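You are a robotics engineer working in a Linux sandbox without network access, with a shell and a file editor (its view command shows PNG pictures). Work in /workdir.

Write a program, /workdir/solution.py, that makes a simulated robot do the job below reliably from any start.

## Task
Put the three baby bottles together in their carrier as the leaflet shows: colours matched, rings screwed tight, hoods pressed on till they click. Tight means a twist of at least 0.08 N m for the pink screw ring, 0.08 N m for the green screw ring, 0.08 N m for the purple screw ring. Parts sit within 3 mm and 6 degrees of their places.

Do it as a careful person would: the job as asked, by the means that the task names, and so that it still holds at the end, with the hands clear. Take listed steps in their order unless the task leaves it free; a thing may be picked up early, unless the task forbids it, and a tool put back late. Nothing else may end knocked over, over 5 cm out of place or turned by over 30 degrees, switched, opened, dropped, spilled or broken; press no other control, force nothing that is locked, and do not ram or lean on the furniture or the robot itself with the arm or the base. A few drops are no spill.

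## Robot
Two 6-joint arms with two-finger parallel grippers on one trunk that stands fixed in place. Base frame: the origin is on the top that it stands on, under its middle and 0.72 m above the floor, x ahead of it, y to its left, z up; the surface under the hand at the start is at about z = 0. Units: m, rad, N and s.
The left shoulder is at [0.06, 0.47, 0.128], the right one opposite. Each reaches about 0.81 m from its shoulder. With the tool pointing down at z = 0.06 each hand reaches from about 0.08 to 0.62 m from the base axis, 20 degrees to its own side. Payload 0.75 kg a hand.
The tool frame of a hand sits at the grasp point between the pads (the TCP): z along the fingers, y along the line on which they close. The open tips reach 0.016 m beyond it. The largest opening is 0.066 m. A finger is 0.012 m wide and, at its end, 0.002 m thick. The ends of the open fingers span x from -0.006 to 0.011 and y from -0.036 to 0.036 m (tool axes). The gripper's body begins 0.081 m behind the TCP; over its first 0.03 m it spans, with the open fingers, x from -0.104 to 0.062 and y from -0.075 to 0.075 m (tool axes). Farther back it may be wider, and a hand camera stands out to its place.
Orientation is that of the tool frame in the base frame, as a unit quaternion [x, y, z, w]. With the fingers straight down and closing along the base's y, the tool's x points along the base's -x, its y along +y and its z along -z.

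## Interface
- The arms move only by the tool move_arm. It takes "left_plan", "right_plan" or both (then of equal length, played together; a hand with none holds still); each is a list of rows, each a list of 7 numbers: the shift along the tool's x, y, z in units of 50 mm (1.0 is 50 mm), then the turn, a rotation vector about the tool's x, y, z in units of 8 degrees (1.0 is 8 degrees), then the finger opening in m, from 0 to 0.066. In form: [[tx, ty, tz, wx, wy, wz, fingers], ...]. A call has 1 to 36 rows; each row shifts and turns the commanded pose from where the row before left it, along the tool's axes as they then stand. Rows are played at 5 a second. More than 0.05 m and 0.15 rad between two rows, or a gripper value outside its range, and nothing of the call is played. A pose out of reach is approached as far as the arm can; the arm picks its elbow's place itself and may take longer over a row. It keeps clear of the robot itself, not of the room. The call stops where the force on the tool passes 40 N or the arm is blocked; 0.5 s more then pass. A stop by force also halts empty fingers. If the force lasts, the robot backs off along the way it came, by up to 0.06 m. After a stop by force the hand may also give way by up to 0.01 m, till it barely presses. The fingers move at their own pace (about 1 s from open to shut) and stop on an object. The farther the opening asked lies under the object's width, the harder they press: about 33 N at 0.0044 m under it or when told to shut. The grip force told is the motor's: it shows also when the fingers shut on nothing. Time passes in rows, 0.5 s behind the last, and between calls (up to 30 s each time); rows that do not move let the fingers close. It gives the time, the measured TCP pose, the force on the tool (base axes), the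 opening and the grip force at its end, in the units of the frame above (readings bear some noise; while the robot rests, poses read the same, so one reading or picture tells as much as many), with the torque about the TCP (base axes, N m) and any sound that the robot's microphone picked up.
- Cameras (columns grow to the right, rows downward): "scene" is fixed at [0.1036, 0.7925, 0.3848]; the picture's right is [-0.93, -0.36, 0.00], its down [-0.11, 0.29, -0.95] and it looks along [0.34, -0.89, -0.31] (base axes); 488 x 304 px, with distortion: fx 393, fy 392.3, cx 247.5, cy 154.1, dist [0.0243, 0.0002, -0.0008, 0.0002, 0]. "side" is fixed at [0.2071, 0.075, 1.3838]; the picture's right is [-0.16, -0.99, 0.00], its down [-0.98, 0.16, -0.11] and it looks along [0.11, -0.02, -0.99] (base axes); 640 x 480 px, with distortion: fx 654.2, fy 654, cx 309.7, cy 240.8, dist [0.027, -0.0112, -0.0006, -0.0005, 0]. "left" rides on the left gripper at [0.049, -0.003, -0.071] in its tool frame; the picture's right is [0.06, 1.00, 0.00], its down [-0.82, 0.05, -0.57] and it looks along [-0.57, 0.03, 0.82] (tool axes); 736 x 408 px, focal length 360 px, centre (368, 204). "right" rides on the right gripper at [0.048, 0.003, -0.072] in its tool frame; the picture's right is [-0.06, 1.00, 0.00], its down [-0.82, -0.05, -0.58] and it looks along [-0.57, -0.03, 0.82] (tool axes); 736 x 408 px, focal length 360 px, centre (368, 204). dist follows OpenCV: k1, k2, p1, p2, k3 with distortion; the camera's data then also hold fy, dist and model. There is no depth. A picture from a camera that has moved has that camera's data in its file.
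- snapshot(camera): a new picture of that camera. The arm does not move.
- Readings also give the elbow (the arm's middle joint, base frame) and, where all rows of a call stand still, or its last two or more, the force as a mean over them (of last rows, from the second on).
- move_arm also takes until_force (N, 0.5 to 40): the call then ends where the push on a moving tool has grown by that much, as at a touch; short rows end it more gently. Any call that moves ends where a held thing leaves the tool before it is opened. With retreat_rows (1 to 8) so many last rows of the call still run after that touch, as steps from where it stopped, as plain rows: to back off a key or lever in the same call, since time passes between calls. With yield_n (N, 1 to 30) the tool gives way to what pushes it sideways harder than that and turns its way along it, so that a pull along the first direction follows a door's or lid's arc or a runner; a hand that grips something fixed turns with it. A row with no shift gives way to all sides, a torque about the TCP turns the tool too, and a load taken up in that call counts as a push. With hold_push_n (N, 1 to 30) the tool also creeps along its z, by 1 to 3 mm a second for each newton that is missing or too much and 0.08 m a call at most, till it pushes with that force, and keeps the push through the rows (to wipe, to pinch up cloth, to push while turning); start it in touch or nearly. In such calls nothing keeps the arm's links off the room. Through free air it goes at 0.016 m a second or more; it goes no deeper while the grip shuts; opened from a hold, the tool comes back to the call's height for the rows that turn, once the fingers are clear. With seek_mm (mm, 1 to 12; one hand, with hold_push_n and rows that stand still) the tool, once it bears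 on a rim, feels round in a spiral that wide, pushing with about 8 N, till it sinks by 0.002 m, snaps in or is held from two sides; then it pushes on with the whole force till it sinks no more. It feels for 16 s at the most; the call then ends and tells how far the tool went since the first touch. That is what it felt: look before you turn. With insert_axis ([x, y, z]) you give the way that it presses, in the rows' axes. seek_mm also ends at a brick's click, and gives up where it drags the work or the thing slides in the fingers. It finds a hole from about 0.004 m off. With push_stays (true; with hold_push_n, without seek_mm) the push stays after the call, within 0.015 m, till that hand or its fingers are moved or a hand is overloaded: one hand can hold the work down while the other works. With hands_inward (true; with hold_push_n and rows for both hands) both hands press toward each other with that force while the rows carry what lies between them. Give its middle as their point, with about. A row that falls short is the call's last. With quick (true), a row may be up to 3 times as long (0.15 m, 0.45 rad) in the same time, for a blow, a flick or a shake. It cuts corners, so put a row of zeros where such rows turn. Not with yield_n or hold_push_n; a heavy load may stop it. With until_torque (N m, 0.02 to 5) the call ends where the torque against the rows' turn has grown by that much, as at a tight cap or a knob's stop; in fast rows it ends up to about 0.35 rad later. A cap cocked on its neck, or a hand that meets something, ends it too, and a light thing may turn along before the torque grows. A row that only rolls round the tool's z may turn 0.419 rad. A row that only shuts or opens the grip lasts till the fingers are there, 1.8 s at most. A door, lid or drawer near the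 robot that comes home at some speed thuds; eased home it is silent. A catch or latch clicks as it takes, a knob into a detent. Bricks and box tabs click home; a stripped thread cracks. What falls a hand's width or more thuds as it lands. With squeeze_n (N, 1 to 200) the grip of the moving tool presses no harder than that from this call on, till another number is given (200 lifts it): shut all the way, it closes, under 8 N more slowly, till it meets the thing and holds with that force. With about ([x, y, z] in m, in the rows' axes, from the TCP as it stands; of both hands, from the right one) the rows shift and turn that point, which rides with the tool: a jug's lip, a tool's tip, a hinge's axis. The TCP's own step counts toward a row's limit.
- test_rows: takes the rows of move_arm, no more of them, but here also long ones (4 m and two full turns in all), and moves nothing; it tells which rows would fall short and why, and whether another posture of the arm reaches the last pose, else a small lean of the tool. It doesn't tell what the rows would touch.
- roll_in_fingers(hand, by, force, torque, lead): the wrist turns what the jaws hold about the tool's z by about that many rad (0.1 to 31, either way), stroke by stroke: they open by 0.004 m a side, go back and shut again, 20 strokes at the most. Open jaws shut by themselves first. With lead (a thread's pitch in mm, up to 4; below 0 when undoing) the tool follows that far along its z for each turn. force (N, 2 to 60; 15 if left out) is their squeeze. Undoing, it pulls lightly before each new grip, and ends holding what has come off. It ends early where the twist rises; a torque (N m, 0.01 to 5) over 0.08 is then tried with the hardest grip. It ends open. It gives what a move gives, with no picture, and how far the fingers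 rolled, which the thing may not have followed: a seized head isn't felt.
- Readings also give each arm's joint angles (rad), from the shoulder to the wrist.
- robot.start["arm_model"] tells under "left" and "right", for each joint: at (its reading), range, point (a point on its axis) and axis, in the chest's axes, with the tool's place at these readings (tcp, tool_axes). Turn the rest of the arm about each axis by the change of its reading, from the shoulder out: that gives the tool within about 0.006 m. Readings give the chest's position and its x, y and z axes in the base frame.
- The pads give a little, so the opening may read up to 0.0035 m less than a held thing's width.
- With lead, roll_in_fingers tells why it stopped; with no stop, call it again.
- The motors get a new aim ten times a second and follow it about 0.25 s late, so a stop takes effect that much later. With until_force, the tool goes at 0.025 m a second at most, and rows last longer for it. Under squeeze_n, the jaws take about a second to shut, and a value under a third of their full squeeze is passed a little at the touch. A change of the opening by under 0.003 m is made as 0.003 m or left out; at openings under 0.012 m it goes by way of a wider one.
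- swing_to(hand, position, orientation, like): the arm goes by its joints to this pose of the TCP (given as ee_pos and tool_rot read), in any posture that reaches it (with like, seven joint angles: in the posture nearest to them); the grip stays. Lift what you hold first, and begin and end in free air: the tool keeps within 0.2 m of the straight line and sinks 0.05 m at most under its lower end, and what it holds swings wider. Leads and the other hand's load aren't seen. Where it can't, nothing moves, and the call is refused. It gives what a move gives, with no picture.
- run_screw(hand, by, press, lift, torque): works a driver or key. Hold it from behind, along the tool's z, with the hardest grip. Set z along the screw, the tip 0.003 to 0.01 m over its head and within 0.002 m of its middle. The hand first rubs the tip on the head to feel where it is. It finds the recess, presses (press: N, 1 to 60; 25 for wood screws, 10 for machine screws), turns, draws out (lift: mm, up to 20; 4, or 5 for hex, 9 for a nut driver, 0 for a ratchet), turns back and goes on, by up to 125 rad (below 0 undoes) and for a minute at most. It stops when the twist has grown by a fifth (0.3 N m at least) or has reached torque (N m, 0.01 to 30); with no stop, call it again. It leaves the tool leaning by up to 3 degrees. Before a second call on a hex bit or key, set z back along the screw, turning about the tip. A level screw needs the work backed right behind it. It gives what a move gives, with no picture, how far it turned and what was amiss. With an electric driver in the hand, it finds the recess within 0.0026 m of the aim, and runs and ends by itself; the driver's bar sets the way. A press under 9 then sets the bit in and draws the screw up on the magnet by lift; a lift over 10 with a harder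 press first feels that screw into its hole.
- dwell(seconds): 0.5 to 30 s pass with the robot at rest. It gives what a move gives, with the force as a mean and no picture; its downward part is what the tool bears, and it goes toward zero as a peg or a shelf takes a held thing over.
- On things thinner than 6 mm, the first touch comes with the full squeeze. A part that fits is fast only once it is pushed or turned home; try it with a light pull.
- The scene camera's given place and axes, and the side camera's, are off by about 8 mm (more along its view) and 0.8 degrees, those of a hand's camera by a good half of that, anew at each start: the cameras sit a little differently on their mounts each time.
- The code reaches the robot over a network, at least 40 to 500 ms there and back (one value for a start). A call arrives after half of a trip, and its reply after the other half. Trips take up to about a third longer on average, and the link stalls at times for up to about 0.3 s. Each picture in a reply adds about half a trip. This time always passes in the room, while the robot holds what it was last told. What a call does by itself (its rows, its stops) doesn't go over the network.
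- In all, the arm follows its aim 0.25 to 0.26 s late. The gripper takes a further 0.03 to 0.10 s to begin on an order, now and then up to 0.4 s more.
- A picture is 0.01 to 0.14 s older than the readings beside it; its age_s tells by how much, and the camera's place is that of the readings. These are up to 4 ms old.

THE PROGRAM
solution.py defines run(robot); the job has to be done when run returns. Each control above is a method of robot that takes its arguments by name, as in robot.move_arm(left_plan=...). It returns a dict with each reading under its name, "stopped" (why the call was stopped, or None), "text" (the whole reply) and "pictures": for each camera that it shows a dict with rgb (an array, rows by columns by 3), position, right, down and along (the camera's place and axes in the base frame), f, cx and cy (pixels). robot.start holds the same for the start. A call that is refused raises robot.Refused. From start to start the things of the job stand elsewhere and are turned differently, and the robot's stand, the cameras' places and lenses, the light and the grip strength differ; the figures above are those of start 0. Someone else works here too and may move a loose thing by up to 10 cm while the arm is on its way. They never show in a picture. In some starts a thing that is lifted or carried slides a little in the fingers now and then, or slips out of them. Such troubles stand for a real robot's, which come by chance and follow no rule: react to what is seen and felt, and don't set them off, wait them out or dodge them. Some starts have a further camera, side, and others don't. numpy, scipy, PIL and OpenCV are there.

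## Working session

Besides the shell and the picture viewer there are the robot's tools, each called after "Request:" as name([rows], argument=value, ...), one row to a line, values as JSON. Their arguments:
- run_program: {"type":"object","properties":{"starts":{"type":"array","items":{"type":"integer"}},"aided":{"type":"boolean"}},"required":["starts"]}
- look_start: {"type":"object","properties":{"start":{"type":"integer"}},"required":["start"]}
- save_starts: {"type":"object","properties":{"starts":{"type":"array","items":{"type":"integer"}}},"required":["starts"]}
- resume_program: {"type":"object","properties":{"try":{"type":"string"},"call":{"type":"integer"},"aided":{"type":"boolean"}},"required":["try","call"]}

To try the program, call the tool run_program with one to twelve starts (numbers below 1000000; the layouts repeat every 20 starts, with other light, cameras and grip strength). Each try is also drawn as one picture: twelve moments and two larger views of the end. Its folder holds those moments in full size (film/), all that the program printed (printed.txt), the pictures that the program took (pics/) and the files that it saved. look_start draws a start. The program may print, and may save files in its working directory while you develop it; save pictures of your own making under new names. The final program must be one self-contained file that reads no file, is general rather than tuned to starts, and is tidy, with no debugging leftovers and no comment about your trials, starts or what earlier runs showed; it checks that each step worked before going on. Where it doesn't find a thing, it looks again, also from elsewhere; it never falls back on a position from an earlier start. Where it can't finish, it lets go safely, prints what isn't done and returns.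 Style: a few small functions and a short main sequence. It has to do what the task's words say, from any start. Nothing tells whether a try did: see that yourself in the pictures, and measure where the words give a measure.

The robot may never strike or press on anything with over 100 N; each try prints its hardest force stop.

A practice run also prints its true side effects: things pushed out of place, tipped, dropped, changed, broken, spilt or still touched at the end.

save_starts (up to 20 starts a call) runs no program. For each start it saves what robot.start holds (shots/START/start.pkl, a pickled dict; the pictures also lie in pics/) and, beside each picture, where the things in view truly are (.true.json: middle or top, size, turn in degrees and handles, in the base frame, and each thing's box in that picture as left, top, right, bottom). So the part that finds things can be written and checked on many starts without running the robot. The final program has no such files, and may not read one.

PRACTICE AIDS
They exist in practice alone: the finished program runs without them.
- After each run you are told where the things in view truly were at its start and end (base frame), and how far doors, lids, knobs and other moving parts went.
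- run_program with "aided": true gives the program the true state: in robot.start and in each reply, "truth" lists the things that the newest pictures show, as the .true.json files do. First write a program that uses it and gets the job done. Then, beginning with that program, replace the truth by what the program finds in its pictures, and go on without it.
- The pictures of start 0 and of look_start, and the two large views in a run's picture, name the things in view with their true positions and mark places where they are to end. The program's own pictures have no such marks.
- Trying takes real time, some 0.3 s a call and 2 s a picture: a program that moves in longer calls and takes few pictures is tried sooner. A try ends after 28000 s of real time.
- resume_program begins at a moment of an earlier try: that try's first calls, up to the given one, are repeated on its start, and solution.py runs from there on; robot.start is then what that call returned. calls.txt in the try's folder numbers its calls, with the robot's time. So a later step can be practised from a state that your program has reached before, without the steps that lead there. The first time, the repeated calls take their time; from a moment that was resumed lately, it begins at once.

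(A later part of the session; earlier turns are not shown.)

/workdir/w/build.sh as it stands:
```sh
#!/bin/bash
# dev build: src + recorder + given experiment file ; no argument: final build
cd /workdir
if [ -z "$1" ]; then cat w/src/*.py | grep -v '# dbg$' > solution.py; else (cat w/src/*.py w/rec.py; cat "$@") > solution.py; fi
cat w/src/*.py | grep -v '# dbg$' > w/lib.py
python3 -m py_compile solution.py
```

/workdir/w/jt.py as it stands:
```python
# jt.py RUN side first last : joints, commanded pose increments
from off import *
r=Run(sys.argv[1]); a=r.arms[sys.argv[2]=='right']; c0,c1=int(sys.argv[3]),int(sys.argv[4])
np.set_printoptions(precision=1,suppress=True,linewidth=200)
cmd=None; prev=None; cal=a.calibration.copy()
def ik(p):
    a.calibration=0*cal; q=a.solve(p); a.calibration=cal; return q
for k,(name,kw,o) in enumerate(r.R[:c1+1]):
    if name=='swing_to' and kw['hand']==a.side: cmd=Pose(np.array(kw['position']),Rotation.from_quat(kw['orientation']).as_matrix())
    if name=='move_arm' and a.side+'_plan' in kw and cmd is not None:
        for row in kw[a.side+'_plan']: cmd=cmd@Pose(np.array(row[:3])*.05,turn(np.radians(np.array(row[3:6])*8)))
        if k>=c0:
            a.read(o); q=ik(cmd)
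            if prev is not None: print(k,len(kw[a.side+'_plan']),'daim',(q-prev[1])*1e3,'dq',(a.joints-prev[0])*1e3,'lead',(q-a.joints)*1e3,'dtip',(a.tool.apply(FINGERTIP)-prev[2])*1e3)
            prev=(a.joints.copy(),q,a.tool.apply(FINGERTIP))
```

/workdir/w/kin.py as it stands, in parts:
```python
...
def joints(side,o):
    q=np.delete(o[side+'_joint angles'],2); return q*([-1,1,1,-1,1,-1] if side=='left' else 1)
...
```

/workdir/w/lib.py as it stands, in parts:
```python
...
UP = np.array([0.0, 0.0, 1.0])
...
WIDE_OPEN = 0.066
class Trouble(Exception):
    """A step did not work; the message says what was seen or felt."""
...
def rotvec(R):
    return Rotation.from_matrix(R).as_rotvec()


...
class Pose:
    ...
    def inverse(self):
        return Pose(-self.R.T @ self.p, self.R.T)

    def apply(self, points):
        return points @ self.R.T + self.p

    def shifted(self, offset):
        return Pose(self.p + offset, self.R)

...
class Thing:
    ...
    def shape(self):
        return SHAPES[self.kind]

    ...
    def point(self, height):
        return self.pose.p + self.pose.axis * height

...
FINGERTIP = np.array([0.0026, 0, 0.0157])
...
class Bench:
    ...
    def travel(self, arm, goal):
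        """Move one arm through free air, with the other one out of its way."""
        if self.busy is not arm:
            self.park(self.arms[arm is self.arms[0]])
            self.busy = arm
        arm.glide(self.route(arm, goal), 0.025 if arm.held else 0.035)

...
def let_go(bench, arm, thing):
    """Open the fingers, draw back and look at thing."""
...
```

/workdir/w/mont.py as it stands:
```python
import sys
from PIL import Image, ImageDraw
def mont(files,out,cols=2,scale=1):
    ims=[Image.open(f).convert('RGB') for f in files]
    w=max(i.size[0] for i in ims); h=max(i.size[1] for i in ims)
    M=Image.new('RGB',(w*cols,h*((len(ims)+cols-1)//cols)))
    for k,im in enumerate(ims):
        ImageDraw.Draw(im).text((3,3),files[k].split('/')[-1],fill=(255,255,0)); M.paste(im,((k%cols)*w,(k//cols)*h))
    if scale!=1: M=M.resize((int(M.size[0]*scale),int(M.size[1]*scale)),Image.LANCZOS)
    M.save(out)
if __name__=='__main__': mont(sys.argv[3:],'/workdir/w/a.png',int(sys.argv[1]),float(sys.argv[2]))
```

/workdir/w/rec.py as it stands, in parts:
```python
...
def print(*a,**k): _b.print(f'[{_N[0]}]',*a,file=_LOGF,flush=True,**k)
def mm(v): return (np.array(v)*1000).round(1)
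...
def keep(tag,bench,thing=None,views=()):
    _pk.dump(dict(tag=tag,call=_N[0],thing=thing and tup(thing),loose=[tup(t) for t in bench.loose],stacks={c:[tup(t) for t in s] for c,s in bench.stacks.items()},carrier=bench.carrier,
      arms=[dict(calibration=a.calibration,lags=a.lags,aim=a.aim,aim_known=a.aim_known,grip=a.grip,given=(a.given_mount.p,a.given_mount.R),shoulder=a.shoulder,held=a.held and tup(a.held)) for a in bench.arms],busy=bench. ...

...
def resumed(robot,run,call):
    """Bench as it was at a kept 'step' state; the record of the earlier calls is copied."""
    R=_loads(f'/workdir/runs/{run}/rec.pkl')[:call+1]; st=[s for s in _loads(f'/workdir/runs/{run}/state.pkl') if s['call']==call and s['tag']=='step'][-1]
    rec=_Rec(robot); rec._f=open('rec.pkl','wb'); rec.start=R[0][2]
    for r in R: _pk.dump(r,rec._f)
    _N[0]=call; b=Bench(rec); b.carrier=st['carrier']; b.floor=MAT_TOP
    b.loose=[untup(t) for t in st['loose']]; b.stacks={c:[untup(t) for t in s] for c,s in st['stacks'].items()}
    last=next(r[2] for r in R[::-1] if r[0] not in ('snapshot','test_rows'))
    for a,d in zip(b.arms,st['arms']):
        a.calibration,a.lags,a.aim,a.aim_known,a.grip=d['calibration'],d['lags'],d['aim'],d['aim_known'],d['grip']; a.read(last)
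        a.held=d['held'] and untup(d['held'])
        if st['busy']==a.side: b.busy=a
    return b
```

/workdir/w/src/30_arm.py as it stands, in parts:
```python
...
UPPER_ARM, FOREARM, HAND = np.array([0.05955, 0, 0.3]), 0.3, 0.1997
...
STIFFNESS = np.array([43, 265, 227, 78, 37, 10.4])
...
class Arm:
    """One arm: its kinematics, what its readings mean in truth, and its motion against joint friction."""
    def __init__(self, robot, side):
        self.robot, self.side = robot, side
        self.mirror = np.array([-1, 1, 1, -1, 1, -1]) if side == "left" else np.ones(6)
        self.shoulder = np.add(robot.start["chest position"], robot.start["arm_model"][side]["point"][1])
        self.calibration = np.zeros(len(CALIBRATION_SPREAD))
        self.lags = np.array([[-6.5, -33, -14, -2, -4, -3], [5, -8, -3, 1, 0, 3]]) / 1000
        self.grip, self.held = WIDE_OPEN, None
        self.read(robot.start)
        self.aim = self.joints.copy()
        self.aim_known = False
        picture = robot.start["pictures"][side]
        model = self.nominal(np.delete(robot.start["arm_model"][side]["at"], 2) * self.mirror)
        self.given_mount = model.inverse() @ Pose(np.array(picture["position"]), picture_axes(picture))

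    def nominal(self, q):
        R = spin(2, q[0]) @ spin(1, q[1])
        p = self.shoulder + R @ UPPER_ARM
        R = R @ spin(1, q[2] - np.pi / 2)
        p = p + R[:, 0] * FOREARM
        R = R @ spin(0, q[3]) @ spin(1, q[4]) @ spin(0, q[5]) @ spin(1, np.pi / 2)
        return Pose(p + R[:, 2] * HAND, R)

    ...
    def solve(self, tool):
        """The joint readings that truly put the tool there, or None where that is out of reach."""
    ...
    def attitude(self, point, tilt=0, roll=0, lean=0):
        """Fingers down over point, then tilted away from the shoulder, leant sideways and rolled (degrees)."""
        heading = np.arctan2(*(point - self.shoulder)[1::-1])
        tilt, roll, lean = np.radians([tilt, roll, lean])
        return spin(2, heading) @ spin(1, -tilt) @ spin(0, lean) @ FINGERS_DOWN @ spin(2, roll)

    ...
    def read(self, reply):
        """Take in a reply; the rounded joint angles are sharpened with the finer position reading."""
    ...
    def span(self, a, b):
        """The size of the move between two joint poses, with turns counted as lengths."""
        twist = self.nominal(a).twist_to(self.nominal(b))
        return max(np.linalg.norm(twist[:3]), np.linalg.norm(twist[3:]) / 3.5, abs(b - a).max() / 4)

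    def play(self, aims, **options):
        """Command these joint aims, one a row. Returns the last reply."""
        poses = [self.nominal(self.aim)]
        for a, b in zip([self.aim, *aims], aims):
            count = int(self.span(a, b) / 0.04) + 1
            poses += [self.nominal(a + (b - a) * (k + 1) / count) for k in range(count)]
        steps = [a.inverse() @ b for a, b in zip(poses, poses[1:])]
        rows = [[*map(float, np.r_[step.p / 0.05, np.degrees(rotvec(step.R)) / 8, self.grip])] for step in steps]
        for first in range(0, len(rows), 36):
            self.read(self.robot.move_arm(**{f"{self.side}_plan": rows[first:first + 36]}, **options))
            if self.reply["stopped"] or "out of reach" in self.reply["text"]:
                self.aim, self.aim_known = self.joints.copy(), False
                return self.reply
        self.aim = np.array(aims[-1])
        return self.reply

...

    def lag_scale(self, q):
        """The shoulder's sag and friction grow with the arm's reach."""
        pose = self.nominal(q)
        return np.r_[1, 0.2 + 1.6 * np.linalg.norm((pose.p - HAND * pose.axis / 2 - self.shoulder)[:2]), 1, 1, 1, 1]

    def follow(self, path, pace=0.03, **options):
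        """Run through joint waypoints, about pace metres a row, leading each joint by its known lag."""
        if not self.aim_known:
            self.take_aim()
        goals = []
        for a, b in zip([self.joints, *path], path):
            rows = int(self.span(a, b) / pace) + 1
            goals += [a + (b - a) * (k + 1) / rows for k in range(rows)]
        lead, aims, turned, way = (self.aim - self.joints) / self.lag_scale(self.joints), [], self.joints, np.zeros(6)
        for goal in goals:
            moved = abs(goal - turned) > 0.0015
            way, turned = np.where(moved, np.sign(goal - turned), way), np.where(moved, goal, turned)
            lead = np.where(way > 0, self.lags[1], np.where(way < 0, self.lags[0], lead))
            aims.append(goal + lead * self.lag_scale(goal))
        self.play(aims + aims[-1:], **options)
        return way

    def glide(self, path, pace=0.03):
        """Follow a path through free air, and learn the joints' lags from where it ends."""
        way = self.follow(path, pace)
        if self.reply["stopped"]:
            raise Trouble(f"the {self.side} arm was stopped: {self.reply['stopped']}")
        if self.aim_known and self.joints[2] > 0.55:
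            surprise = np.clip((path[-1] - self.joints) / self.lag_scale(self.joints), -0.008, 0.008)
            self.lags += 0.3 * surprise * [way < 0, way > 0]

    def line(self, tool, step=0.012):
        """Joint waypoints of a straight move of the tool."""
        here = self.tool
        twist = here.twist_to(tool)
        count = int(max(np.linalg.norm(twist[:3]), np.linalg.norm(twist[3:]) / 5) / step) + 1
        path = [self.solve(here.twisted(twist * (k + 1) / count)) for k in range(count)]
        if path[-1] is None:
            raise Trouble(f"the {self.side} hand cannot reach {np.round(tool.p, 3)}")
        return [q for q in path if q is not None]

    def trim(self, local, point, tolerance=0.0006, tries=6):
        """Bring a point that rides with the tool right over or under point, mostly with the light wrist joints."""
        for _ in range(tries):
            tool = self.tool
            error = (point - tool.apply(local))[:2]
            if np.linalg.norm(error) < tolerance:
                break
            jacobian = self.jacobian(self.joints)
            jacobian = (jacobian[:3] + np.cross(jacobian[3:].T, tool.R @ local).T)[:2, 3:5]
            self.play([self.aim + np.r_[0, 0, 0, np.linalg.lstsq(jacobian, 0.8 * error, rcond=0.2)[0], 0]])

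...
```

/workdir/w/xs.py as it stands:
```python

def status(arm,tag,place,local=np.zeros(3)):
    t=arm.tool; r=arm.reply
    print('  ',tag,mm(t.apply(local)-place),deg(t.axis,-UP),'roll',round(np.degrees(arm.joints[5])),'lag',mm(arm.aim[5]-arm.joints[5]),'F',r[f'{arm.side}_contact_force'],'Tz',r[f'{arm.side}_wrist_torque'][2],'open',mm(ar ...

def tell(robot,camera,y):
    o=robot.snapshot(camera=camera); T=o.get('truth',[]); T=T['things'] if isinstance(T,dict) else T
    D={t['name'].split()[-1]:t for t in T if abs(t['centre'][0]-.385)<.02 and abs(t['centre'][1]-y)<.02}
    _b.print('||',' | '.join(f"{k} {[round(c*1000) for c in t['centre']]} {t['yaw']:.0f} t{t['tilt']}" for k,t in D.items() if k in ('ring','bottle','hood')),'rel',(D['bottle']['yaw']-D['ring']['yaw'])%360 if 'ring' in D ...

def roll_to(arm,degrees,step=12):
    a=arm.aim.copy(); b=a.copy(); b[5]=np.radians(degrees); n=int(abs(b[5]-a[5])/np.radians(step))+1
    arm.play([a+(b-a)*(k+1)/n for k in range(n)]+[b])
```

```bash
cd /workdir/w; cat > ld.py <<'E'
import pickle,glob,numpy as np
from PIL import Image
def load(run):
    out=[]; f=open(run+'/rec.pkl','rb'); files=sorted(glob.glob(run+'/pics/*.png'),key=lambda p:int(p.split('/')[-1].split('_')[0]))
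    files=[p for p in files if '/000_' not in p]
    while True:
        try: out.append(pickle.load(f))
        except (EOFError,pickle.UnpicklingError): break
    for name,kw,o in out[::-1]:   # resumed runs hold only the last pictures
        for c,p in o['pictures'].items():
            if name=='start': p['file']=f'{run}/pics/000_{c}.png'
            else: p['file']=files.pop() if files else None
    return out
def rgb(p): return dict(p,rgb=np.array(Image.open(p['file']).convert('RGB')))
E
python3 jt.py ../runs/015_start0 right 483 516; python3 jt.py ../runs/015_start0 right 328 342
```

```text
485 3 daim [-10.2 -37.6  90.4  24.1 -64.6   0.1] dq [ -7.2 -14.3  80.8  21.9 -62.1   4. ] lead [ -2.1 -31.1  -8.5   6.1   1.4   9.7] dtip [ -2.3  -0.8 -17. ]
486 1 daim [ 0.   0.   0.  -2.3 -2.6 -0. ] dq [-0.1 -0.1  0.1 -0.   0.2  0. ] lead [ -2.  -31.   -8.7   3.8  -1.4   9.7] dtip [ 0.  -0.1  0. ]
487 1 daim [ 0.   0.   0.  -2.1 -2.9 -0. ] dq [ 0.8 -0.9  2.1 -4.7 -8.4  0. ] lead [ -2.7 -30.1 -10.8   6.4   4.1   9.7] dtip [ 1.4  0.6 -0.2]
488 1 daim [ 0.   0.  -0.   0.4  2.2  0. ] dq [-0.2  0.   0.9 -0.1 -0.1  0. ] lead [ -2.5 -30.2 -11.7   6.8   6.4   9.7] dtip [-0.  -0.2 -0.3]
490 3 daim [ -0.9  -4.5  72.    4.6 -66.1 -17. ] dq [ -1.6  -1.2  62.9   9.2 -57.9 -11. ] lead [ -1.8 -33.4  -2.6   2.3  -1.8   3.7] dtip [ -1.2   0.5 -18.2]
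491 1 daim [-0.   0.   0.  -4.   0.2 -0. ] dq [-0.1 -0.2  0.1 -0.   0.2 -2. ] lead [ -1.7 -33.2  -2.7  -1.7  -1.8   5.7] dtip [ 0.  -0.1  0.1]
492 1 daim [-0.   0.   0.  -3.8 -0.   0. ] dq [-2.1 -0.7  4.8 -0.  -3.9 -1. ] lead [  0.4 -32.5  -7.5  -5.4   2.1   6.7] dtip [ 0.6 -0.8 -1.1]
494 3 daim [ -0.1   0.1  19.8  -0.  -19.9  -0.4] dq [ -0.3  -6.1  20.6  -7.1 -18.7   0. ] lead [  0.7 -26.2  -8.3   1.7   0.9   6.2] dtip [ 0.9 -1.5 -3.2]
496 4 daim [0.  5.7 4.  0.2 0.4 0. ] dq [-0.4 -5.8 10.8 -0.2 -4.3  0. ] lead [  1.1 -14.8 -15.1   2.    5.6   6.2] dtip [-0.8 -1.3 -0.4]
498 4 daim [-0.   5.6  4.   0.2  0.3 -0. ] dq [-0.1  0.2  0.3 -0.   0.1  0. ] lead [  1.2  -9.4 -11.4   2.3   5.8   6.2] dtip [-0.  -0.1 -0.2]
500 4 daim [0.  5.6 4.  0.2 0.3 0. ] dq [ 0.1 -0.   0.4  0.  -1.6  0. ] lead [ 1.1 -3.7 -7.8  2.4  7.8  6.2] dtip [ 0.1  0.2 -0.1]
502 4 daim [ 0.   5.6  4.   0.2  0.4 -0. ] dq [-0.5 -0.3  1.1  1.8 -0.7  0. ] lead [ 1.6  2.2 -4.8  0.9  8.8  6.2] dtip [-0.2  0.  -0.2]
504 4 daim [0.  5.6 4.  0.2 0.4 0. ] dq [0.  0.2 0.3 0.  4.2 0. ] lead [ 1.6  7.6 -1.1  1.   4.9  6.2] dtip [-0.7 -0.7 -0.2]
506 4 daim [-0.   5.6  4.   0.2  0.3 -0. ] dq [0.1 4.6 0.4 0.4 6.  0. ] lead [ 1.5  8.6  2.5  0.8 -0.8  6.2] dtip [-1.  -0.9 -2.3]
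508 4 daim [-0.   5.6  4.   0.2  0.1 -0. ] dq [-0.1  2.3  5.4 -0.  -3.4  0. ] lead [ 1.6 11.9  1.1  1.   2.7  6.2] dtip [-0.3 -0.3 -2.7]
510 4 daim [ 0.   5.6  4.   0.2  0.  -0. ] dq [-0.5  1.9  5.9  0.8 -2.9  0. ] lead [ 2.1 15.7 -0.8  0.4  5.6  6.2] dtip [-0.4 -0.6 -2.7]
512 4 daim [-0.   5.6  4.   0.2 -0.1  0. ] dq [-0.2  4.  -3.6 -0.1  6.2  0. ] lead [ 2.2 17.2  6.8  0.6 -0.7  6.2] dtip [-0.2 -0.4 -0.8]
514 4 daim [ 0.   5.6  3.9  0.2 -0.2  0. ] dq [-0.  12.  14.7  2.  -9.2  0. ] lead [ 2.3 10.9 -4.  -1.2  8.4  6.2] dtip [ -1.3  -0.7 -10.1]
516 3 daim [ -0.  -56.3 -39.9  -1.9  -1.9  -0. ] dq [  0.5 -15.9 -17.2  -4.8  -1.2   0. ] lead [  1.8 -29.5 -26.8   1.7   7.7   6.2] dtip [ 3.4  2.5 12.7]
330 1 daim [ 0.   0.   0.  -3.8  4.2  0. ] dq [ 0.2 -0.   0.3 -6.9  0.3  0. ] lead [  6.  -35.5   3.9   1.9  -0.7  -3.6] dtip [ 1.  -1.  -0.1]
331 1 daim [ 0.  -0.   0.   1.3  3.6  0. ] dq [ 0.2 -1.4  3.6  0.1  3.2  0. ] lead [  5.7 -34.1   0.3   3.1  -0.3  -3.6] dtip [-1.1 -1.  -0.3]
333 3 daim [-11.2  -1.7  51.3   6.3 -58.   -0.4] dq [ -0.9  -2.8  52.2   3.6 -54.2  -2. ] lead [ -4.5 -33.   -0.7   5.8  -4.1  -2.1] dtip [ -0.1   0.4 -14.3]
335 2 daim [-0.   0.5  9.2 -0.  -9.7  0. ] dq [  0.3  -0.7   9.3   0.2 -10.5   0. ] lead [ -4.9 -31.9  -0.8   5.6  -3.3  -2. ] dtip [-0.1  0.2 -2.5]
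336 2 daim [-0.   0.6  9.1 -0.  -9.6  0. ] dq [ -0.4  -2.1  14.2  -0.2 -13.    0. ] lead [ -4.5 -29.2  -5.9   5.8   0.1  -2. ] dtip [-0.1 -0.5 -3.2]
337 2 daim [-0.   0.7  8.8 -0.  -9.6  0. ] dq [-0.9 -3.1  5.4  0.5 -8.1  0. ] lead [ -3.7 -25.5  -2.5   5.4  -1.3  -2. ] dtip [ 0.6  0.2 -0.1]
338 2 daim [-0.   0.7  8.8 -0.  -9.5  0. ] dq [-0.6 -3.2  6.1 -0.2 -9.4  0. ] lead [ -3.1 -21.5   0.2   5.6  -1.5  -1.9] dtip [ 0.6  0.2 -0.3]
339 2 daim [-0.   0.8  8.7 -0.  -9.5  0. ] dq [-1.4 -2.5  8.6  0.2 -9.6  0. ] lead [ -1.7 -18.2   0.3   5.4  -1.4  -1.9] dtip [ 0.5 -0.4 -1.3]
340 2 daim [-0.   0.8  8.6 -0.  -9.5  0. ] dq [-0.2 -0.8 11.9  0.9 -7.7  0. ] lead [ -1.6 -16.6  -2.9   4.4  -3.2  -1.8] dtip [-0.9 -0.8 -3.2]
341 2 daim [-0.   1.   8.4 -0.  -9.4  0. ] dq [ 0.2 -0.4  6.7  0.1 -9.   0. ] lead [ -1.8 -15.3  -1.2   4.4  -3.6  -1.8] dtip [ 0.1  0.3 -1.8]
342 2 daim [-0.   1.   8.3 -0.  -9.4  0. ] dq [  0.   -0.2  12.   -0.  -12.7   0. ] lead [ -1.9 -14.1  -4.9   4.4  -0.2  -1.8] dtip [-0.1 -0.1 -3.5]
```

```bash
cd /workdir/w
python3 - <<'E'
p='src/30_arm.py'; s=open(p).read()
s=s.replace('''        self.aim = self.joints.copy()
        self.aim_known = False
''','''        self.aim, self.force = self.joints.copy(), 0
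        self.sent = None
''')
a=s.index('    def play(self'); b=s.index('    def line(self')
s=s[:a]+'''    def lag_scale(self, q):
        """The shoulder's sag and friction grow with the arm's reach."""
        pose = self.nominal(q)
        return np.r_[1, 0.2 + 1.6 * np.linalg.norm((pose.p - HAND * pose.axis / 2 - self.shoulder)[:2]), 1, 1, 1, 1]

    def led(self, q, way):
        """The aim that brings the joints to q, each coming from below (1), from above (-1) or resting (0)."""
        return q + (self.lags.mean(0) + way * (self.lags[1] - self.lags[0]) / 2) * self.lag_scale(q)

    def take_aim(self):
        """Give the arm an absolute aim where it stands, so that relative rows have a known start."""
        self.aim = self.sent = self.led(self.joints, 0)
        self.force = 0
        pose, like = self.nominal(self.aim), np.insert(self.aim * self.mirror, 2, 0)
        self.read(self.robot.swing_to(hand=self.side, position=pose.p.tolist(), like=like.tolist(),
                                      orientation=Rotation.from_matrix(pose.R).as_quat().tolist()))

    def play(self, aims, force=None, **options):
        """Command these joint aims, one a row, while the downward push changes evenly to force."""
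        if self.sent is None:
            self.take_aim()
        forces = np.linspace(self.force, self.force if force is None else force, len(aims) + 1)
        sent = [self.sent] + [q - push * self.jacobian(q)[2] / STIFFNESS if push else q for q, push in zip(aims, forces[1:])]
        poses = [self.nominal(self.sent)]
        for a, b in zip(sent, sent[1:]):
            count = int(self.span(a, b) / 0.04) + 1
            poses += [self.nominal(a + (b - a) * (k + 1) / count) for k in range(count)]
        steps = [a.inverse() @ b for a, b in zip(poses, poses[1:])]
        rows = [[*map(float, np.r_[step.p / 0.05, np.degrees(rotvec(step.R)) / 8, self.grip])] for step in steps]
        self.aim, self.sent, self.force = np.array(aims[-1]), sent[-1], forces[-1]
        for first in range(0, len(rows), 36):
            self.read(self.robot.move_arm(**{f"{self.side}_plan": rows[first:first + 36]}, **options))
            self.sounds += self.reply["text"].lower().count("click")
            if self.reply["stopped"] or "out of reach" in self.reply["text"]:
                self.aim, self.sent, self.force = self.joints.copy(), None, 0
                break
        if self.reply["stopped"]:
            raise Trouble(f"the {self.side} arm was stopped: {self.reply['stopped']}")

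    def follow(self, path, pace=0.03):
        """Run through joint waypoints, about pace metres a row, leading each joint by its known lag."""
        if self.sent is None:
            self.take_aim()
        goals = []
        for a, b in zip([self.joints, *path], path):
            rows = int(self.span(a, b) / pace) + 1
            goals += [a + (b - a) * (k + 1) / rows for k in range(rows)]
        aims, turned, way = [], self.joints, np.zeros(6)
        for goal in goals:
            moved = abs(goal - turned) > 0.0015
            way, turned = np.where(moved, np.sign(goal - turned), way), np.where(moved, goal, turned)
            aims.append(self.led(goal, way))
        self.play(aims + aims[-1:])
        return way

    def glide(self, path, pace=0.03):
        """Follow a path through free air, and learn the joints' lags from where it ends."""
        way = self.follow(path, pace)
        if self.sent is not None and self.joints[2] > 0.55:
            surprise = np.clip((path[-1] - self.joints) / self.lag_scale(self.joints), -0.008, 0.008)
            self.lags += 0.3 * surprise * [way < 0, way > 0]

'''+s[b:]
a=s.index('    def trim(self')
s=s[:a]+'''    def nudge(self, local, point):
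        """Move a point that rides with the tool by a few millimetres, with the light elbow and wrist joints alone."""
        tool, jacobian = self.tool, self.jacobian(self.joints)
        jacobian = (jacobian[:3] + np.cross(jacobian[3:].T, tool.R @ local).T)[:, 2:5]
        step = np.r_[0, 0, np.linalg.lstsq(jacobian, point - tool.apply(local), rcond=0.1)[0], 0]
        aim = self.led(self.joints + step, np.clip(step / 0.002, -1, 1) + [0, -0.4, 0, 0, 0, 0])
        aim[5] = self.aim[5]
        self.play([(self.aim + aim) / 2, aim])

    def trim(self, local, point, tolerance=0.0008):
        """Nudge until the point that rides with the tool is there, or as near as the arm can bring it."""
        for _ in range(5):
            if np.linalg.norm((point - self.tool.apply(local)) * [1, 1, 0.7]) < tolerance:
                break
            self.nudge(local, point)

    def bear(self, force, rows=4):
        """Bear down with about this force where the tool stands, and yield to what holds it sideways."""
        aim = self.led(self.joints, np.array([0, 0.5, 0.5, 0, 0, 0]))
        self.play([self.aim + (aim - self.aim) * (k + 1) / rows for k in range(rows)], force)

    def set_grip(self, opening, squeeze=200):
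        self.grip = opening
        self.play([self.aim] * 3, squeeze_n=squeeze)

    @property
    def twist(self):
        """The torque that the last joint exerts about the tool's axis, its own friction included."""
        return -self.tool.axis @ self.reply[f"{self.side}_wrist_torque"]
'''
s=s.replace("        self.grip, self.held = WIDE_OPEN, None\n","        self.grip, self.held, self.sounds = WIDE_OPEN, None, 0\n")
open(p,'w').write(s)
p='rec.py'; s=open(p).read()
s=s.replace("aim_known=a.aim_known,","sent=a.sent,force=a.force,")
s=s.replace("a.calibration,a.lags,a.aim,a.aim_known,a.grip=d['calibration'],d['lags'],d['aim'],d['aim_known'],d['grip']; a.read(last)","a.calibration,a.lags,a.aim,a.grip=d['calibration'],d['lags'],d['aim'],d['grip']; a.sent=d.get('sent',d['aim']); a.force=d.get('force',0); a.read(last)")
open(p,'w').write(s)
E
cat > x6.py <<'E'

def run(robot):
    bench=resumed(robot,'015_start0',493); robot=bench.robot
    try:
        arm=bench.arms[1]; thing=arm.held; foot=thing.hold.p
        seat=np.r_[bench.stacks['purple'][1].pose.p[:2],0.127]
        arm.trim(foot,seat+UP*0.009); status(arm,'trim',seat,foot); tell(robot,'right',-.098)
        for k in range(6):
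            h=(arm.tool.apply(foot)-seat)[2]
            arm.nudge(foot,seat+UP*(h-0.0025)); status(arm,'peck',seat,foot); tell(robot,'right',-.098)
        for f in (4,8):
            arm.bear(f); status(arm,f'bear {f}',seat,foot); tell(robot,'right',-.098)
        arm.bear(0); status(arm,'ease',seat,foot); tell(robot,'right',-.098)
        thing.pose=arm.tool@thing.hold
        let_go(bench,arm,thing); tell(robot,'right',-.098)
        keep('step',bench)
        top=np.r_[seat[:2],thing.point(thing.shape.height)[2]]
        R=arm.attitude(top); tool=Pose(top+UP*0.012-R@FINGERTIP,R)
        bench.travel(arm,arm.solve(tool)); arm.set_grip(0); arm.trim(FINGERTIP,top+UP*0.003); status(arm,'over',top,FINGERTIP); tell(robot,'right',-.098)
        for k in range(2):
            arm.nudge(FINGERTIP,top+UP*((arm.tool.apply(FINGERTIP)-top)[2]-0.0025)); status(arm,'peck',top,FINGERTIP); tell(robot,'right',-.098)
        for f in range(4,33,4):
            arm.bear(f); status(arm,f'bear {f}',top,FINGERTIP); tell(robot,'right',-.098)
        arm.bear(0); arm.glide(arm.line(arm.tool.shifted(UP*0.02))); arm.set_grip(WIDE_OPEN); tell(robot,'right',-.098)
    except Exception: print(traceback.format_exc())
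E
./build.sh w/xs.py w/x6.py
```

```text
(no output)
```

Request:
resume_program(try="015_start0", call=493, aided=true)

```text
start 0: the program ran to its end; ended at 709 s after 54 calls; force stops 0; side effects: none; picture: runs/016_start0/film.png
truly, at the start (base frame, m): pink baby bottle middle [0.378, 0.329, 0.06], turned 96.0 degrees; air valve middle [0.29, 0.102, 0.021], turned -95.0 degrees; rubber teat middle [0.188, -0.073, 0.025], turned 162.0 degrees; green baby bottle middle [0.508, 0.31, 0.06], turned -66.0 degrees; air valve middle [0.134, 0.166, 0.013], turned -31.0 degrees; rubber teat middle [0.175, 0.008, 0.021], turned -76.0 degrees; purple baby bottle middle [0.381, 0.196, 0.06], turned 102.0 degrees; air valve middle [0.22, 0.273, 0.021], turned -133.0 degrees; rubber teat middle [0.221, 0.103, 0.029], turned 169.0 degrees; pink screw ring middle [0.5, -0.215, 0.02], turned -94.0 degrees; pink bottle hood middle [0.479, -0.33, 0.031], turned -77.0 degrees; green screw ring middle [0.4, -0.215, 0.02], turned -92.0 degrees; green bottle hood middle [0.389, -0.331, 0.031], turned -48.0 degrees; purple screw ring middle [0.298, -0.266, 0.02], turned -25.0 degrees; purple bottle hood middle [0.189, -0.183, 0.028], turned -33.0 degrees; bottle carrier middle [0.385, -0.01, 0.026], turned -90.0 degrees
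truly, at the end (base frame, m): pink baby bottle middle [0.384, 0.078, 0.068], turned 50.0 degrees; rubber teat middle [0.384, -0.099, 0.144], turned 151.0 degrees; green baby bottle middle [0.385, -0.01, 0.068], turned -109.0 degrees; air valve middle [0.386, -0.01, 0.122], turned -15.0 degrees; rubber teat middle [0.175, 0.008, 0.021], turned -76.0 degrees; purple baby bottle middle [0.384, -0.099, 0.068], turned 163.0 degrees; air valve middle [0.383, 0.078, 0.122], turned -132.0 degrees; rubber teat middle [0.387, -0.01, 0.144], turned 160.0 degrees; pink screw ring middle [0.5, -0.215, 0.02], turned -94.0 degrees; pink bottle hood middle [0.479, -0.33, 0.031], turned -77.0 degrees; green screw ring middle [0.4, -0.215, 0.02], turned -92.0 degrees; green bottle hood middle [0.389, -0.331, 0.031], turned -48.0 degrees; purple screw ring middle [0.384, -0.099, 0.121], turned -116.0 degrees; purple bottle hood middle [0.383, -0.099, 0.151], turned -78.0 degrees; bottle carrier middle [0.385, -0.01, 0.026], turned -90.0 degrees; grey work board middle [0.385, -0.01, 0.007], turned -90.0 degrees
```

```bash
cd /workdir; sed 's/ \[\([0-9]*\)\]    /\n[\1] /g' runs/016_start0/log.txt
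```

```text
[494]    trim [-0.4 -0.4  8.9] 1.5 roll 2 lag 5.7 F [-3.4, -4.9, -4.8] Tz 0.09 open 48.8 12.4  || bottle [384, -98, 68] 163 t0 | ring [384, -98, 121] -116 t0 | hood [384, -99, 160] -77 t1 rel 279.0
[496]    peck [ 0.4 -0.6  5.7] 1.2 roll 2 lag 5.7 F [8.4, 8.3, 2.4] Tz 0.09 open 48.8 12.7  || bottle [384, -98, 68] 163 t0 | ring [384, -98, 121] -116 t0 | hood [384, -99, 156] -77 t1 rel 279.0
[498]    peck [ 0.2 -0.1  4. ] 1.3 roll 2 lag 5.7 F [9.4, 10.2, 5.2] Tz 0.1 open 48.8 13.4  || bottle [384, -98, 68] 163 t1 | ring [384, -97, 121] -116 t1 | hood [384, -99, 155] -77 t2 rel 279.0
[500]    peck [0.1 0.1 3.9] 1.3 roll 2 lag 5.7 F [9.1, 10.3, 6.5] Tz 0.1 open 48.8 13.3  || bottle [384, -98, 68] 163 t1 | ring [384, -97, 121] -116 t1 | hood [384, -99, 155] -77 t2 rel 279.0
[502]    peck [ 0.  -0.   3.9] 1.3 roll 2 lag 5.7 F [3.2, 3.4, 2.3] Tz 0.03 open 48.8 12.8  || bottle [384, -98, 68] 163 t1 | ring [384, -97, 121] -116 t1 | hood [384, -99, 155] -77 t2 rel 279.0
[504]    peck [ 0.  -0.   3.9] 1.3 roll 2 lag 5.7 F [2.7, 4.7, 2.2] Tz 0.04 open 48.8 12.7  || bottle [384, -98, 68] 163 t0 | ring [384, -97, 121] -116 t1 | hood [384, -99, 155] -77 t2 rel 279.0
[506]    peck [-0.1 -0.   3.9] 1.3 roll 2 lag 5.7 F [2.8, 2.7, 2.0] Tz 0.07 open 48.8 12.8  || bottle [384, -98, 68] 164 t0 | ring [384, -97, 121] -116 t0 | hood [384, -99, 155] -77 t2 rel 280.0
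[508]    bear 4 [-0.9 -1.2  3.8] 1.3 roll 2 lag 3.7 F [-7.1, -8.6, 2.4] Tz 0.03 open 48.8 12.9  || bottle [384, -98, 68] 164 t0 | ring [383, -98, 121] -116 t0 | hood [383, -100, 155] -77 t2 rel 280.0
[510]    bear 8 [-1.7 -1.5  2.3] 1.5 roll 2 lag 3.7 F [-0.3, -1.0, 6.6] Tz 0.05 open 48.8 12.7  || bottle [383, -98, 68] 163 t0 | ring [383, -98, 121] -116 t0 | hood [382, -100, 154] -77 t5 rel 279.0
[512]    ease [-1.5 -1.   2.3] 1.5 roll 2 lag 3.7 F [1.4, 0.7, 2.6] Tz 0.02 open 48.8 13.0  || bottle [384, -98, 68] 164 t0 | ring [383, -97, 121] -116 t0 | hood [382, -100, 154] -77 t5 rel 280.0
[518]   locate purple hood 0.79 [ 384.9 -103.7  128.4] moved [ 1.6 -2.1 -0.9] 5.8
|| bottle [384, -98, 68] 164 t0 | ring [384, -98, 121] -116 t0 | hood [382, -102, 152] -77 t8 rel 280.0
[522]    over [ 0.1 -0.1  2.9] 1.0 roll -1 lag 0.4 F [9.5, 11.3, 5.3] Tz -0.06 open 0.0 25.3  || bottle [384, -98, 68] 164 t0 | ring [384, -98, 121] -116 t0 | hood [382, -102, 152] -77 t8 rel 280.0
[524]    peck [ 0.5 -0.   2.7] 0.9 roll -1 lag 0.4 F [9.4, 11.0, 7.9] Tz -0.06 open 0.0 25.5  || bottle [384, -98, 68] 164 t0 | ring [384, -98, 121] -116 t0 | hood [382, -102, 152] -77 t8 rel 280.0
[526]    peck [ 0.3 -0.1  2.7] 0.9 roll -1 lag 0.4 F [8.1, 10.5, 7.3] Tz -0.04 open 0.0 25.8  || bottle [384, -98, 68] 164 t0 | ring [384, -98, 121] -116 t0 | hood [382, -102, 152] -77 t8 rel 280.0
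[528]    bear 4 [-0.8 -0.9  2.7] 0.9 roll -1 lag 3.6 F [-6.1, -7.3, 1.0] Tz 0.05 open 0.0 25.2  || bottle [383, -98, 68] 164 t0 | ring [383, -99, 121] -116 t0 | hood [381, -102, 152] -77 t9 rel 280.0
[530]    bear 8 [ 0.  -0.3  2.4] 0.9 roll -1 lag 3.6 F [6.7, 6.9, 13.4] Tz 0.03 open 0.0 25.2  || bottle [384, -98, 68] 164 t0 | ring [383, -98, 121] -116 t0 | hood [382, -102, 152] -77 t8 rel 280.0
[532]    bear 12 [-0.9 -1.2  2.5] 0.9 roll -1 lag 3.6 F [-3.1, -3.3, 9.4] Tz 0.09 open 0.0 25.7  || bottle [383, -99, 68] 164 t0 | ring [383, -99, 121] -116 t0 | hood [381, -103, 152] -77 t9 rel 280.0
[534]    bear 16 [-1.4 -1.2  2.3] 0.8 roll -1 lag 3.6 F [-0.3, -1.1, 13.4] Tz 0.03 open 0.0 25.5  || bottle [383, -99, 68] 164 t0 | ring [383, -99, 121] -116 t0 | hood [381, -103, 152] -77 t9 rel 280.0
[536]    bear 20 [-1.4 -1.1  2. ] 0.6 roll -1 lag 3.6 F [5.5, 5.4, 22.6] Tz 0.01 open 0.0 25.5  || bottle [383, -99, 68] 164 t0 | ring [383, -99, 121] -116 t1 | hood [381, -102, 152] -77 t9 rel 280.0
[538]    bear 24 [-1.  -1.1  1.9] 0.7 roll -1 lag 3.6 F [5.8, 4.7, 25.8] Tz 0.07 open 0.0 25.2  || bottle [383, -99, 68] 164 t0 | ring [383, -99, 121] -116 t0 | hood [381, -103, 152] -77 t8 rel 280.0
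[540]    bear 28 [-1.  -1.1  1.8] 0.8 roll -1 lag 3.6 F [3.8, 4.0, 30.4] Tz 0.05 open 0.0 25.7  || bottle [383, -99, 68] 164 t0 | ring [383, -99, 120] -116 t0 | hood [381, -103, 152] -77 t8 rel 280.0
[542]    bear 32 [-1.5 -1.7  1.8] 0.8 roll -1 lag 3.6 F [6.6, 7.0, 35.0] Tz 0.11 open 0.0 25.5  || bottle [383, -99, 68] 164 t1 | ring [383, -99, 120] -116 t1 | hood [380, -103, 152] -77 t9 rel 280.0
|| bottle [384, -99, 68] 163 t0 | ring [384, -99, 121] -116 t0 | hood [383, -99, 151] -78 t0 rel 279.0
```

```bash
cd /workdir/w; python3 - <<'E'
from ld import *
R=load('../runs/016_start0')
print([ (k,r[2]['text'][-200:]) for k,r in enumerate(R) if 'click' in r[2].get('text','').lower() or 'sound' in r[2].get('text','').lower()])
print(R[545][2]['text']); print(R[545][2].keys())
import subprocess
subprocess.run(['python3','mont.py','3','0.8']+[R[k][2]['pictures']['right']['file'] for k in (495,507,513,516,518,547)])
E
```

```text
[]
time_s: 706.8
left_ee_pos: [0.2501, 0.4748, 0.286]
left_tool_rot: [0.021, 1.0, 0.014, -0.012]
left_contact_force: [0.2, -0.3, 1.1]
left_wrist_torque: [0.0, 0.01, -0.01]
left_opening: 0.066
left_grip_force: 0.1
left_joint angles: [0.005, -0.52, 0.0, 1.864, -0.031, 1.822, -0.045]
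left_elbow: [-0.037, 0.4713, 0.418]
right_ee_pos: [0.3841, -0.0919, 0.2114]
right_tool_rot: [-0.429, 0.903, -0.018, 0.028]
right_contact_force: [-9.9, -11.6, -5.4]
right_wrist_torque: [0.13, -0.04, -0.06]
right_opening: 0.0
right_grip_force: 25.8
right_joint angles: [0.885, 0.494, 0.0, 0.92, -0.058, 1.695, -0.012]
right_elbow: [0.1831, -0.319, 0.3641]
right joints allow a turn about the tool's z of: [2.967, -2.967]
chest position: [0.0, -0.0001, 0.1279]
chest axes: [[1.0, 0.0, 0.0], [0.0, 1.0, 0.0], [0.0, 0.0, 1.0]]
dict_keys(['stopped', 'text', 'time_s', 'left_ee_pos', 'left_tool_rot', 'left_contact_force', 'left_wrist_torque', 'left_opening', 'left_grip_force', 'left_joint angles', 'left_elbow', 'right_ee_pos', 'right_tool_rot', 'right_contact_force', 'right_wrist_torque', 'right_opening', 'right_grip_force', 'right_joint angles', 'right_elbow', "right joints allow a turn about the tool's z of", 'chest position', 'chest axes', 'truth', 'pictures'])
```

View /workdir/w/a.png

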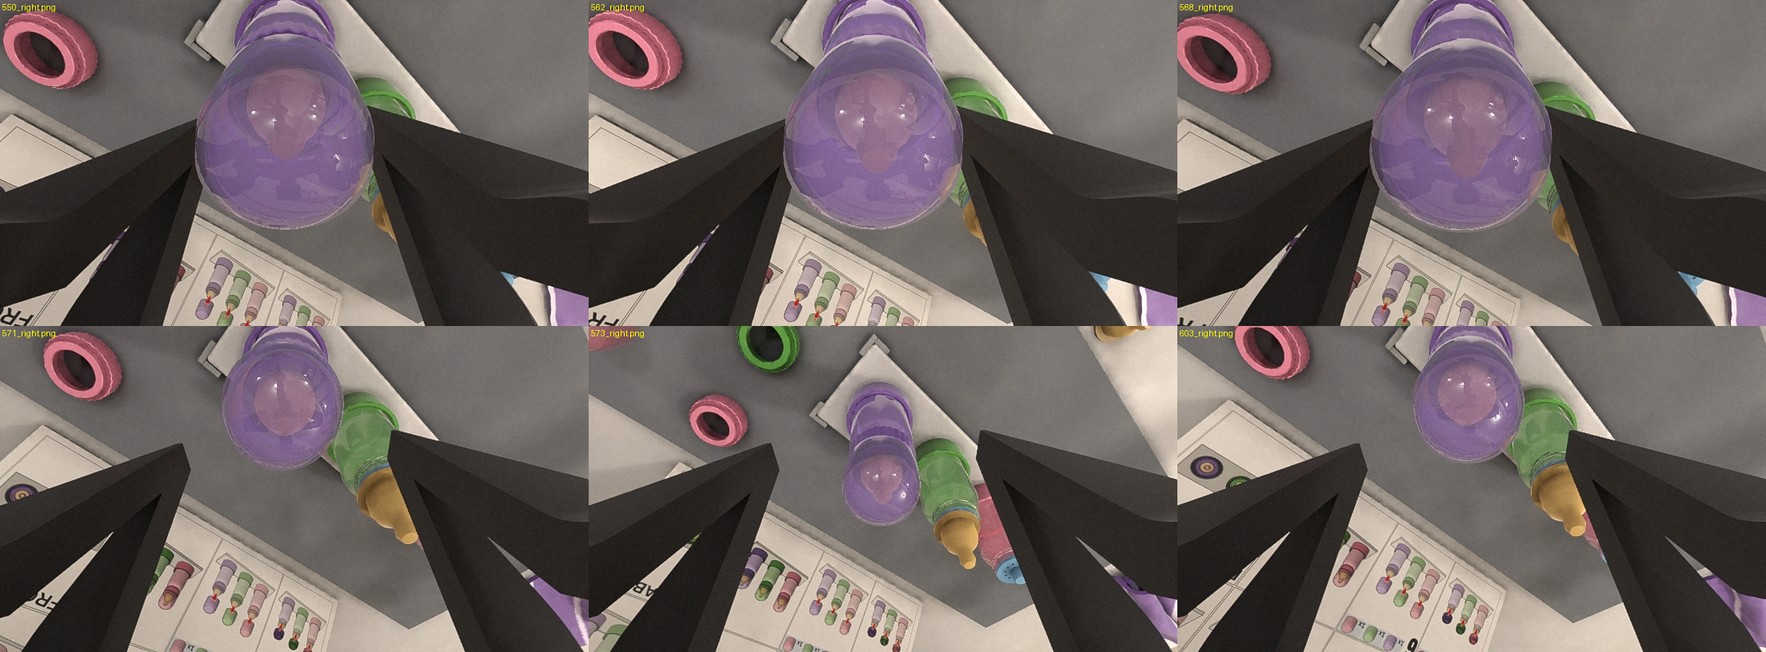

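```bash
cd /workdir/w; cat > x6.py <<'E'

def run(robot):
    bench=resumed(robot,'015_start0',493); robot=bench.robot
    try:
        arm=bench.arms[1]; thing=arm.held; foot=thing.hold.p
        seat=np.r_[bench.stacks['purple'][1].pose.p[:2],0.127]
        rnd=np.random.default_rng(1); inside=False
        for k in range(60):
            off=np.r_[rnd.uniform(-.0012,.0012,2)+[0.0003,0.0005],0]
            arm.nudge(foot,seat+off+UP*0.007); arm.trim(foot,seat+off+UP*0.0065,0.001)
            arm.nudge(foot,seat+off+UP*0.0035); a=arm.tool.apply(foot)-seat
            arm.nudge(foot,seat+off+UP*0.0015); b=arm.tool.apply(foot)-seat
            print(mm(off[:2]),mm(a),mm(b),'IN' if b[2]<0.0028 else '')
            if k>=30 and b[2]<0.0028: break
        tell(robot,'right',-.098)
        arm.bear(0); status(arm,'ease',seat,foot); tell(robot,'right',-.098)
        thing.pose=arm.tool@thing.hold
        let_go(bench,arm,thing); tell(robot,'right',-.098)
        keep('step',bench)
        top=np.r_[seat[:2],thing.point(thing.shape.height)[2]]
        R=arm.attitude(top); tool=Pose(top+UP*0.012-R@FINGERTIP,R)
        bench.travel(arm,arm.solve(tool)); arm.set_grip(0); arm.trim(FINGERTIP,top+UP*0.003); status(arm,'over',top,FINGERTIP); tell(robot,'right',-.098)
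        for k in range(2):
            arm.nudge(FINGERTIP,top+UP*((arm.tool.apply(FINGERTIP)-top)[2]-0.0025)); status(arm,'peck',top,FINGERTIP); tell(robot,'right',-.098)
        for f in range(4,33,4):
            arm.bear(f); status(arm,f'bear {f}',top,FINGERTIP); tell(robot,'right',-.098)
        arm.bear(0); arm.glide(arm.line(arm.tool.shifted(UP*0.02))); arm.set_grip(WIDE_OPEN); tell(robot,'right',-.098)
    except Exception: print(traceback.format_exc())
E
./build.sh w/xs.py w/x6.py
```

```text
(no output)
```

Request:
resume_program(try="015_start0", call=493, aided=true)

```text
start 0: the program ran to its end; ended at 844 s after 188 calls; force stops 0; side effects: none; picture: runs/017_start0/film.png
truly, at the start (base frame, m): pink baby bottle middle [0.378, 0.329, 0.06], turned 96.0 degrees; air valve middle [0.29, 0.102, 0.021], turned -95.0 degrees; rubber teat middle [0.188, -0.073, 0.025], turned 162.0 degrees; green baby bottle middle [0.508, 0.31, 0.06], turned -66.0 degrees; air valve middle [0.134, 0.166, 0.013], turned -31.0 degrees; rubber teat middle [0.175, 0.008, 0.021], turned -76.0 degrees; purple baby bottle middle [0.381, 0.196, 0.06], turned 102.0 degrees; air valve middle [0.22, 0.273, 0.021], turned -133.0 degrees; rubber teat middle [0.221, 0.103, 0.029], turned 169.0 degrees; pink screw ring middle [0.5, -0.215, 0.02], turned -94.0 degrees; pink bottle hood middle [0.479, -0.33, 0.031], turned -77.0 degrees; green screw ring middle [0.4, -0.215, 0.02], turned -92.0 degrees; green bottle hood middle [0.389, -0.331, 0.031], turned -48.0 degrees; purple screw ring middle [0.298, -0.266, 0.02], turned -25.0 degrees; purple bottle hood middle [0.189, -0.183, 0.028], turned -33.0 degrees; bottle carrier middle [0.385,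 -0.01, 0.026], turned -90.0 degrees
truly, at the end (base frame, m): pink baby bottle middle [0.384, 0.078, 0.068], turned 50.0 degrees; rubber teat middle [0.385, -0.098, 0.144], turned 149.0 degrees; green baby bottle middle [0.385, -0.01, 0.068], turned -109.0 degrees; air valve middle [0.386, -0.01, 0.122], turned -15.0 degrees; rubber teat middle [0.175, 0.008, 0.021], turned -76.0 degrees; purple baby bottle middle [0.385, -0.098, 0.068], turned 163.0 degrees; air valve middle [0.383, 0.078, 0.122], turned -132.0 degrees; rubber teat middle [0.387, -0.01, 0.144], turned 160.0 degrees; pink screw ring middle [0.5, -0.215, 0.02], turned -94.0 degrees; pink bottle hood middle [0.479, -0.33, 0.031], turned -77.0 degrees; green screw ring middle [0.4, -0.215, 0.02], turned -92.0 degrees; green bottle hood middle [0.389, -0.331, 0.031], turned -48.0 degrees; purple screw ring middle [0.385, -0.098, 0.121], turned -116.0 degrees; purple bottle hood middle [0.385, -0.098, 0.149], turned -80.0 degrees; bottle carrier middle [0.385, -0.01, 0.026], turned -90.0 degrees; grey work board middle [0.385, -0.01, 0.007], turned -90.0 degrees
```

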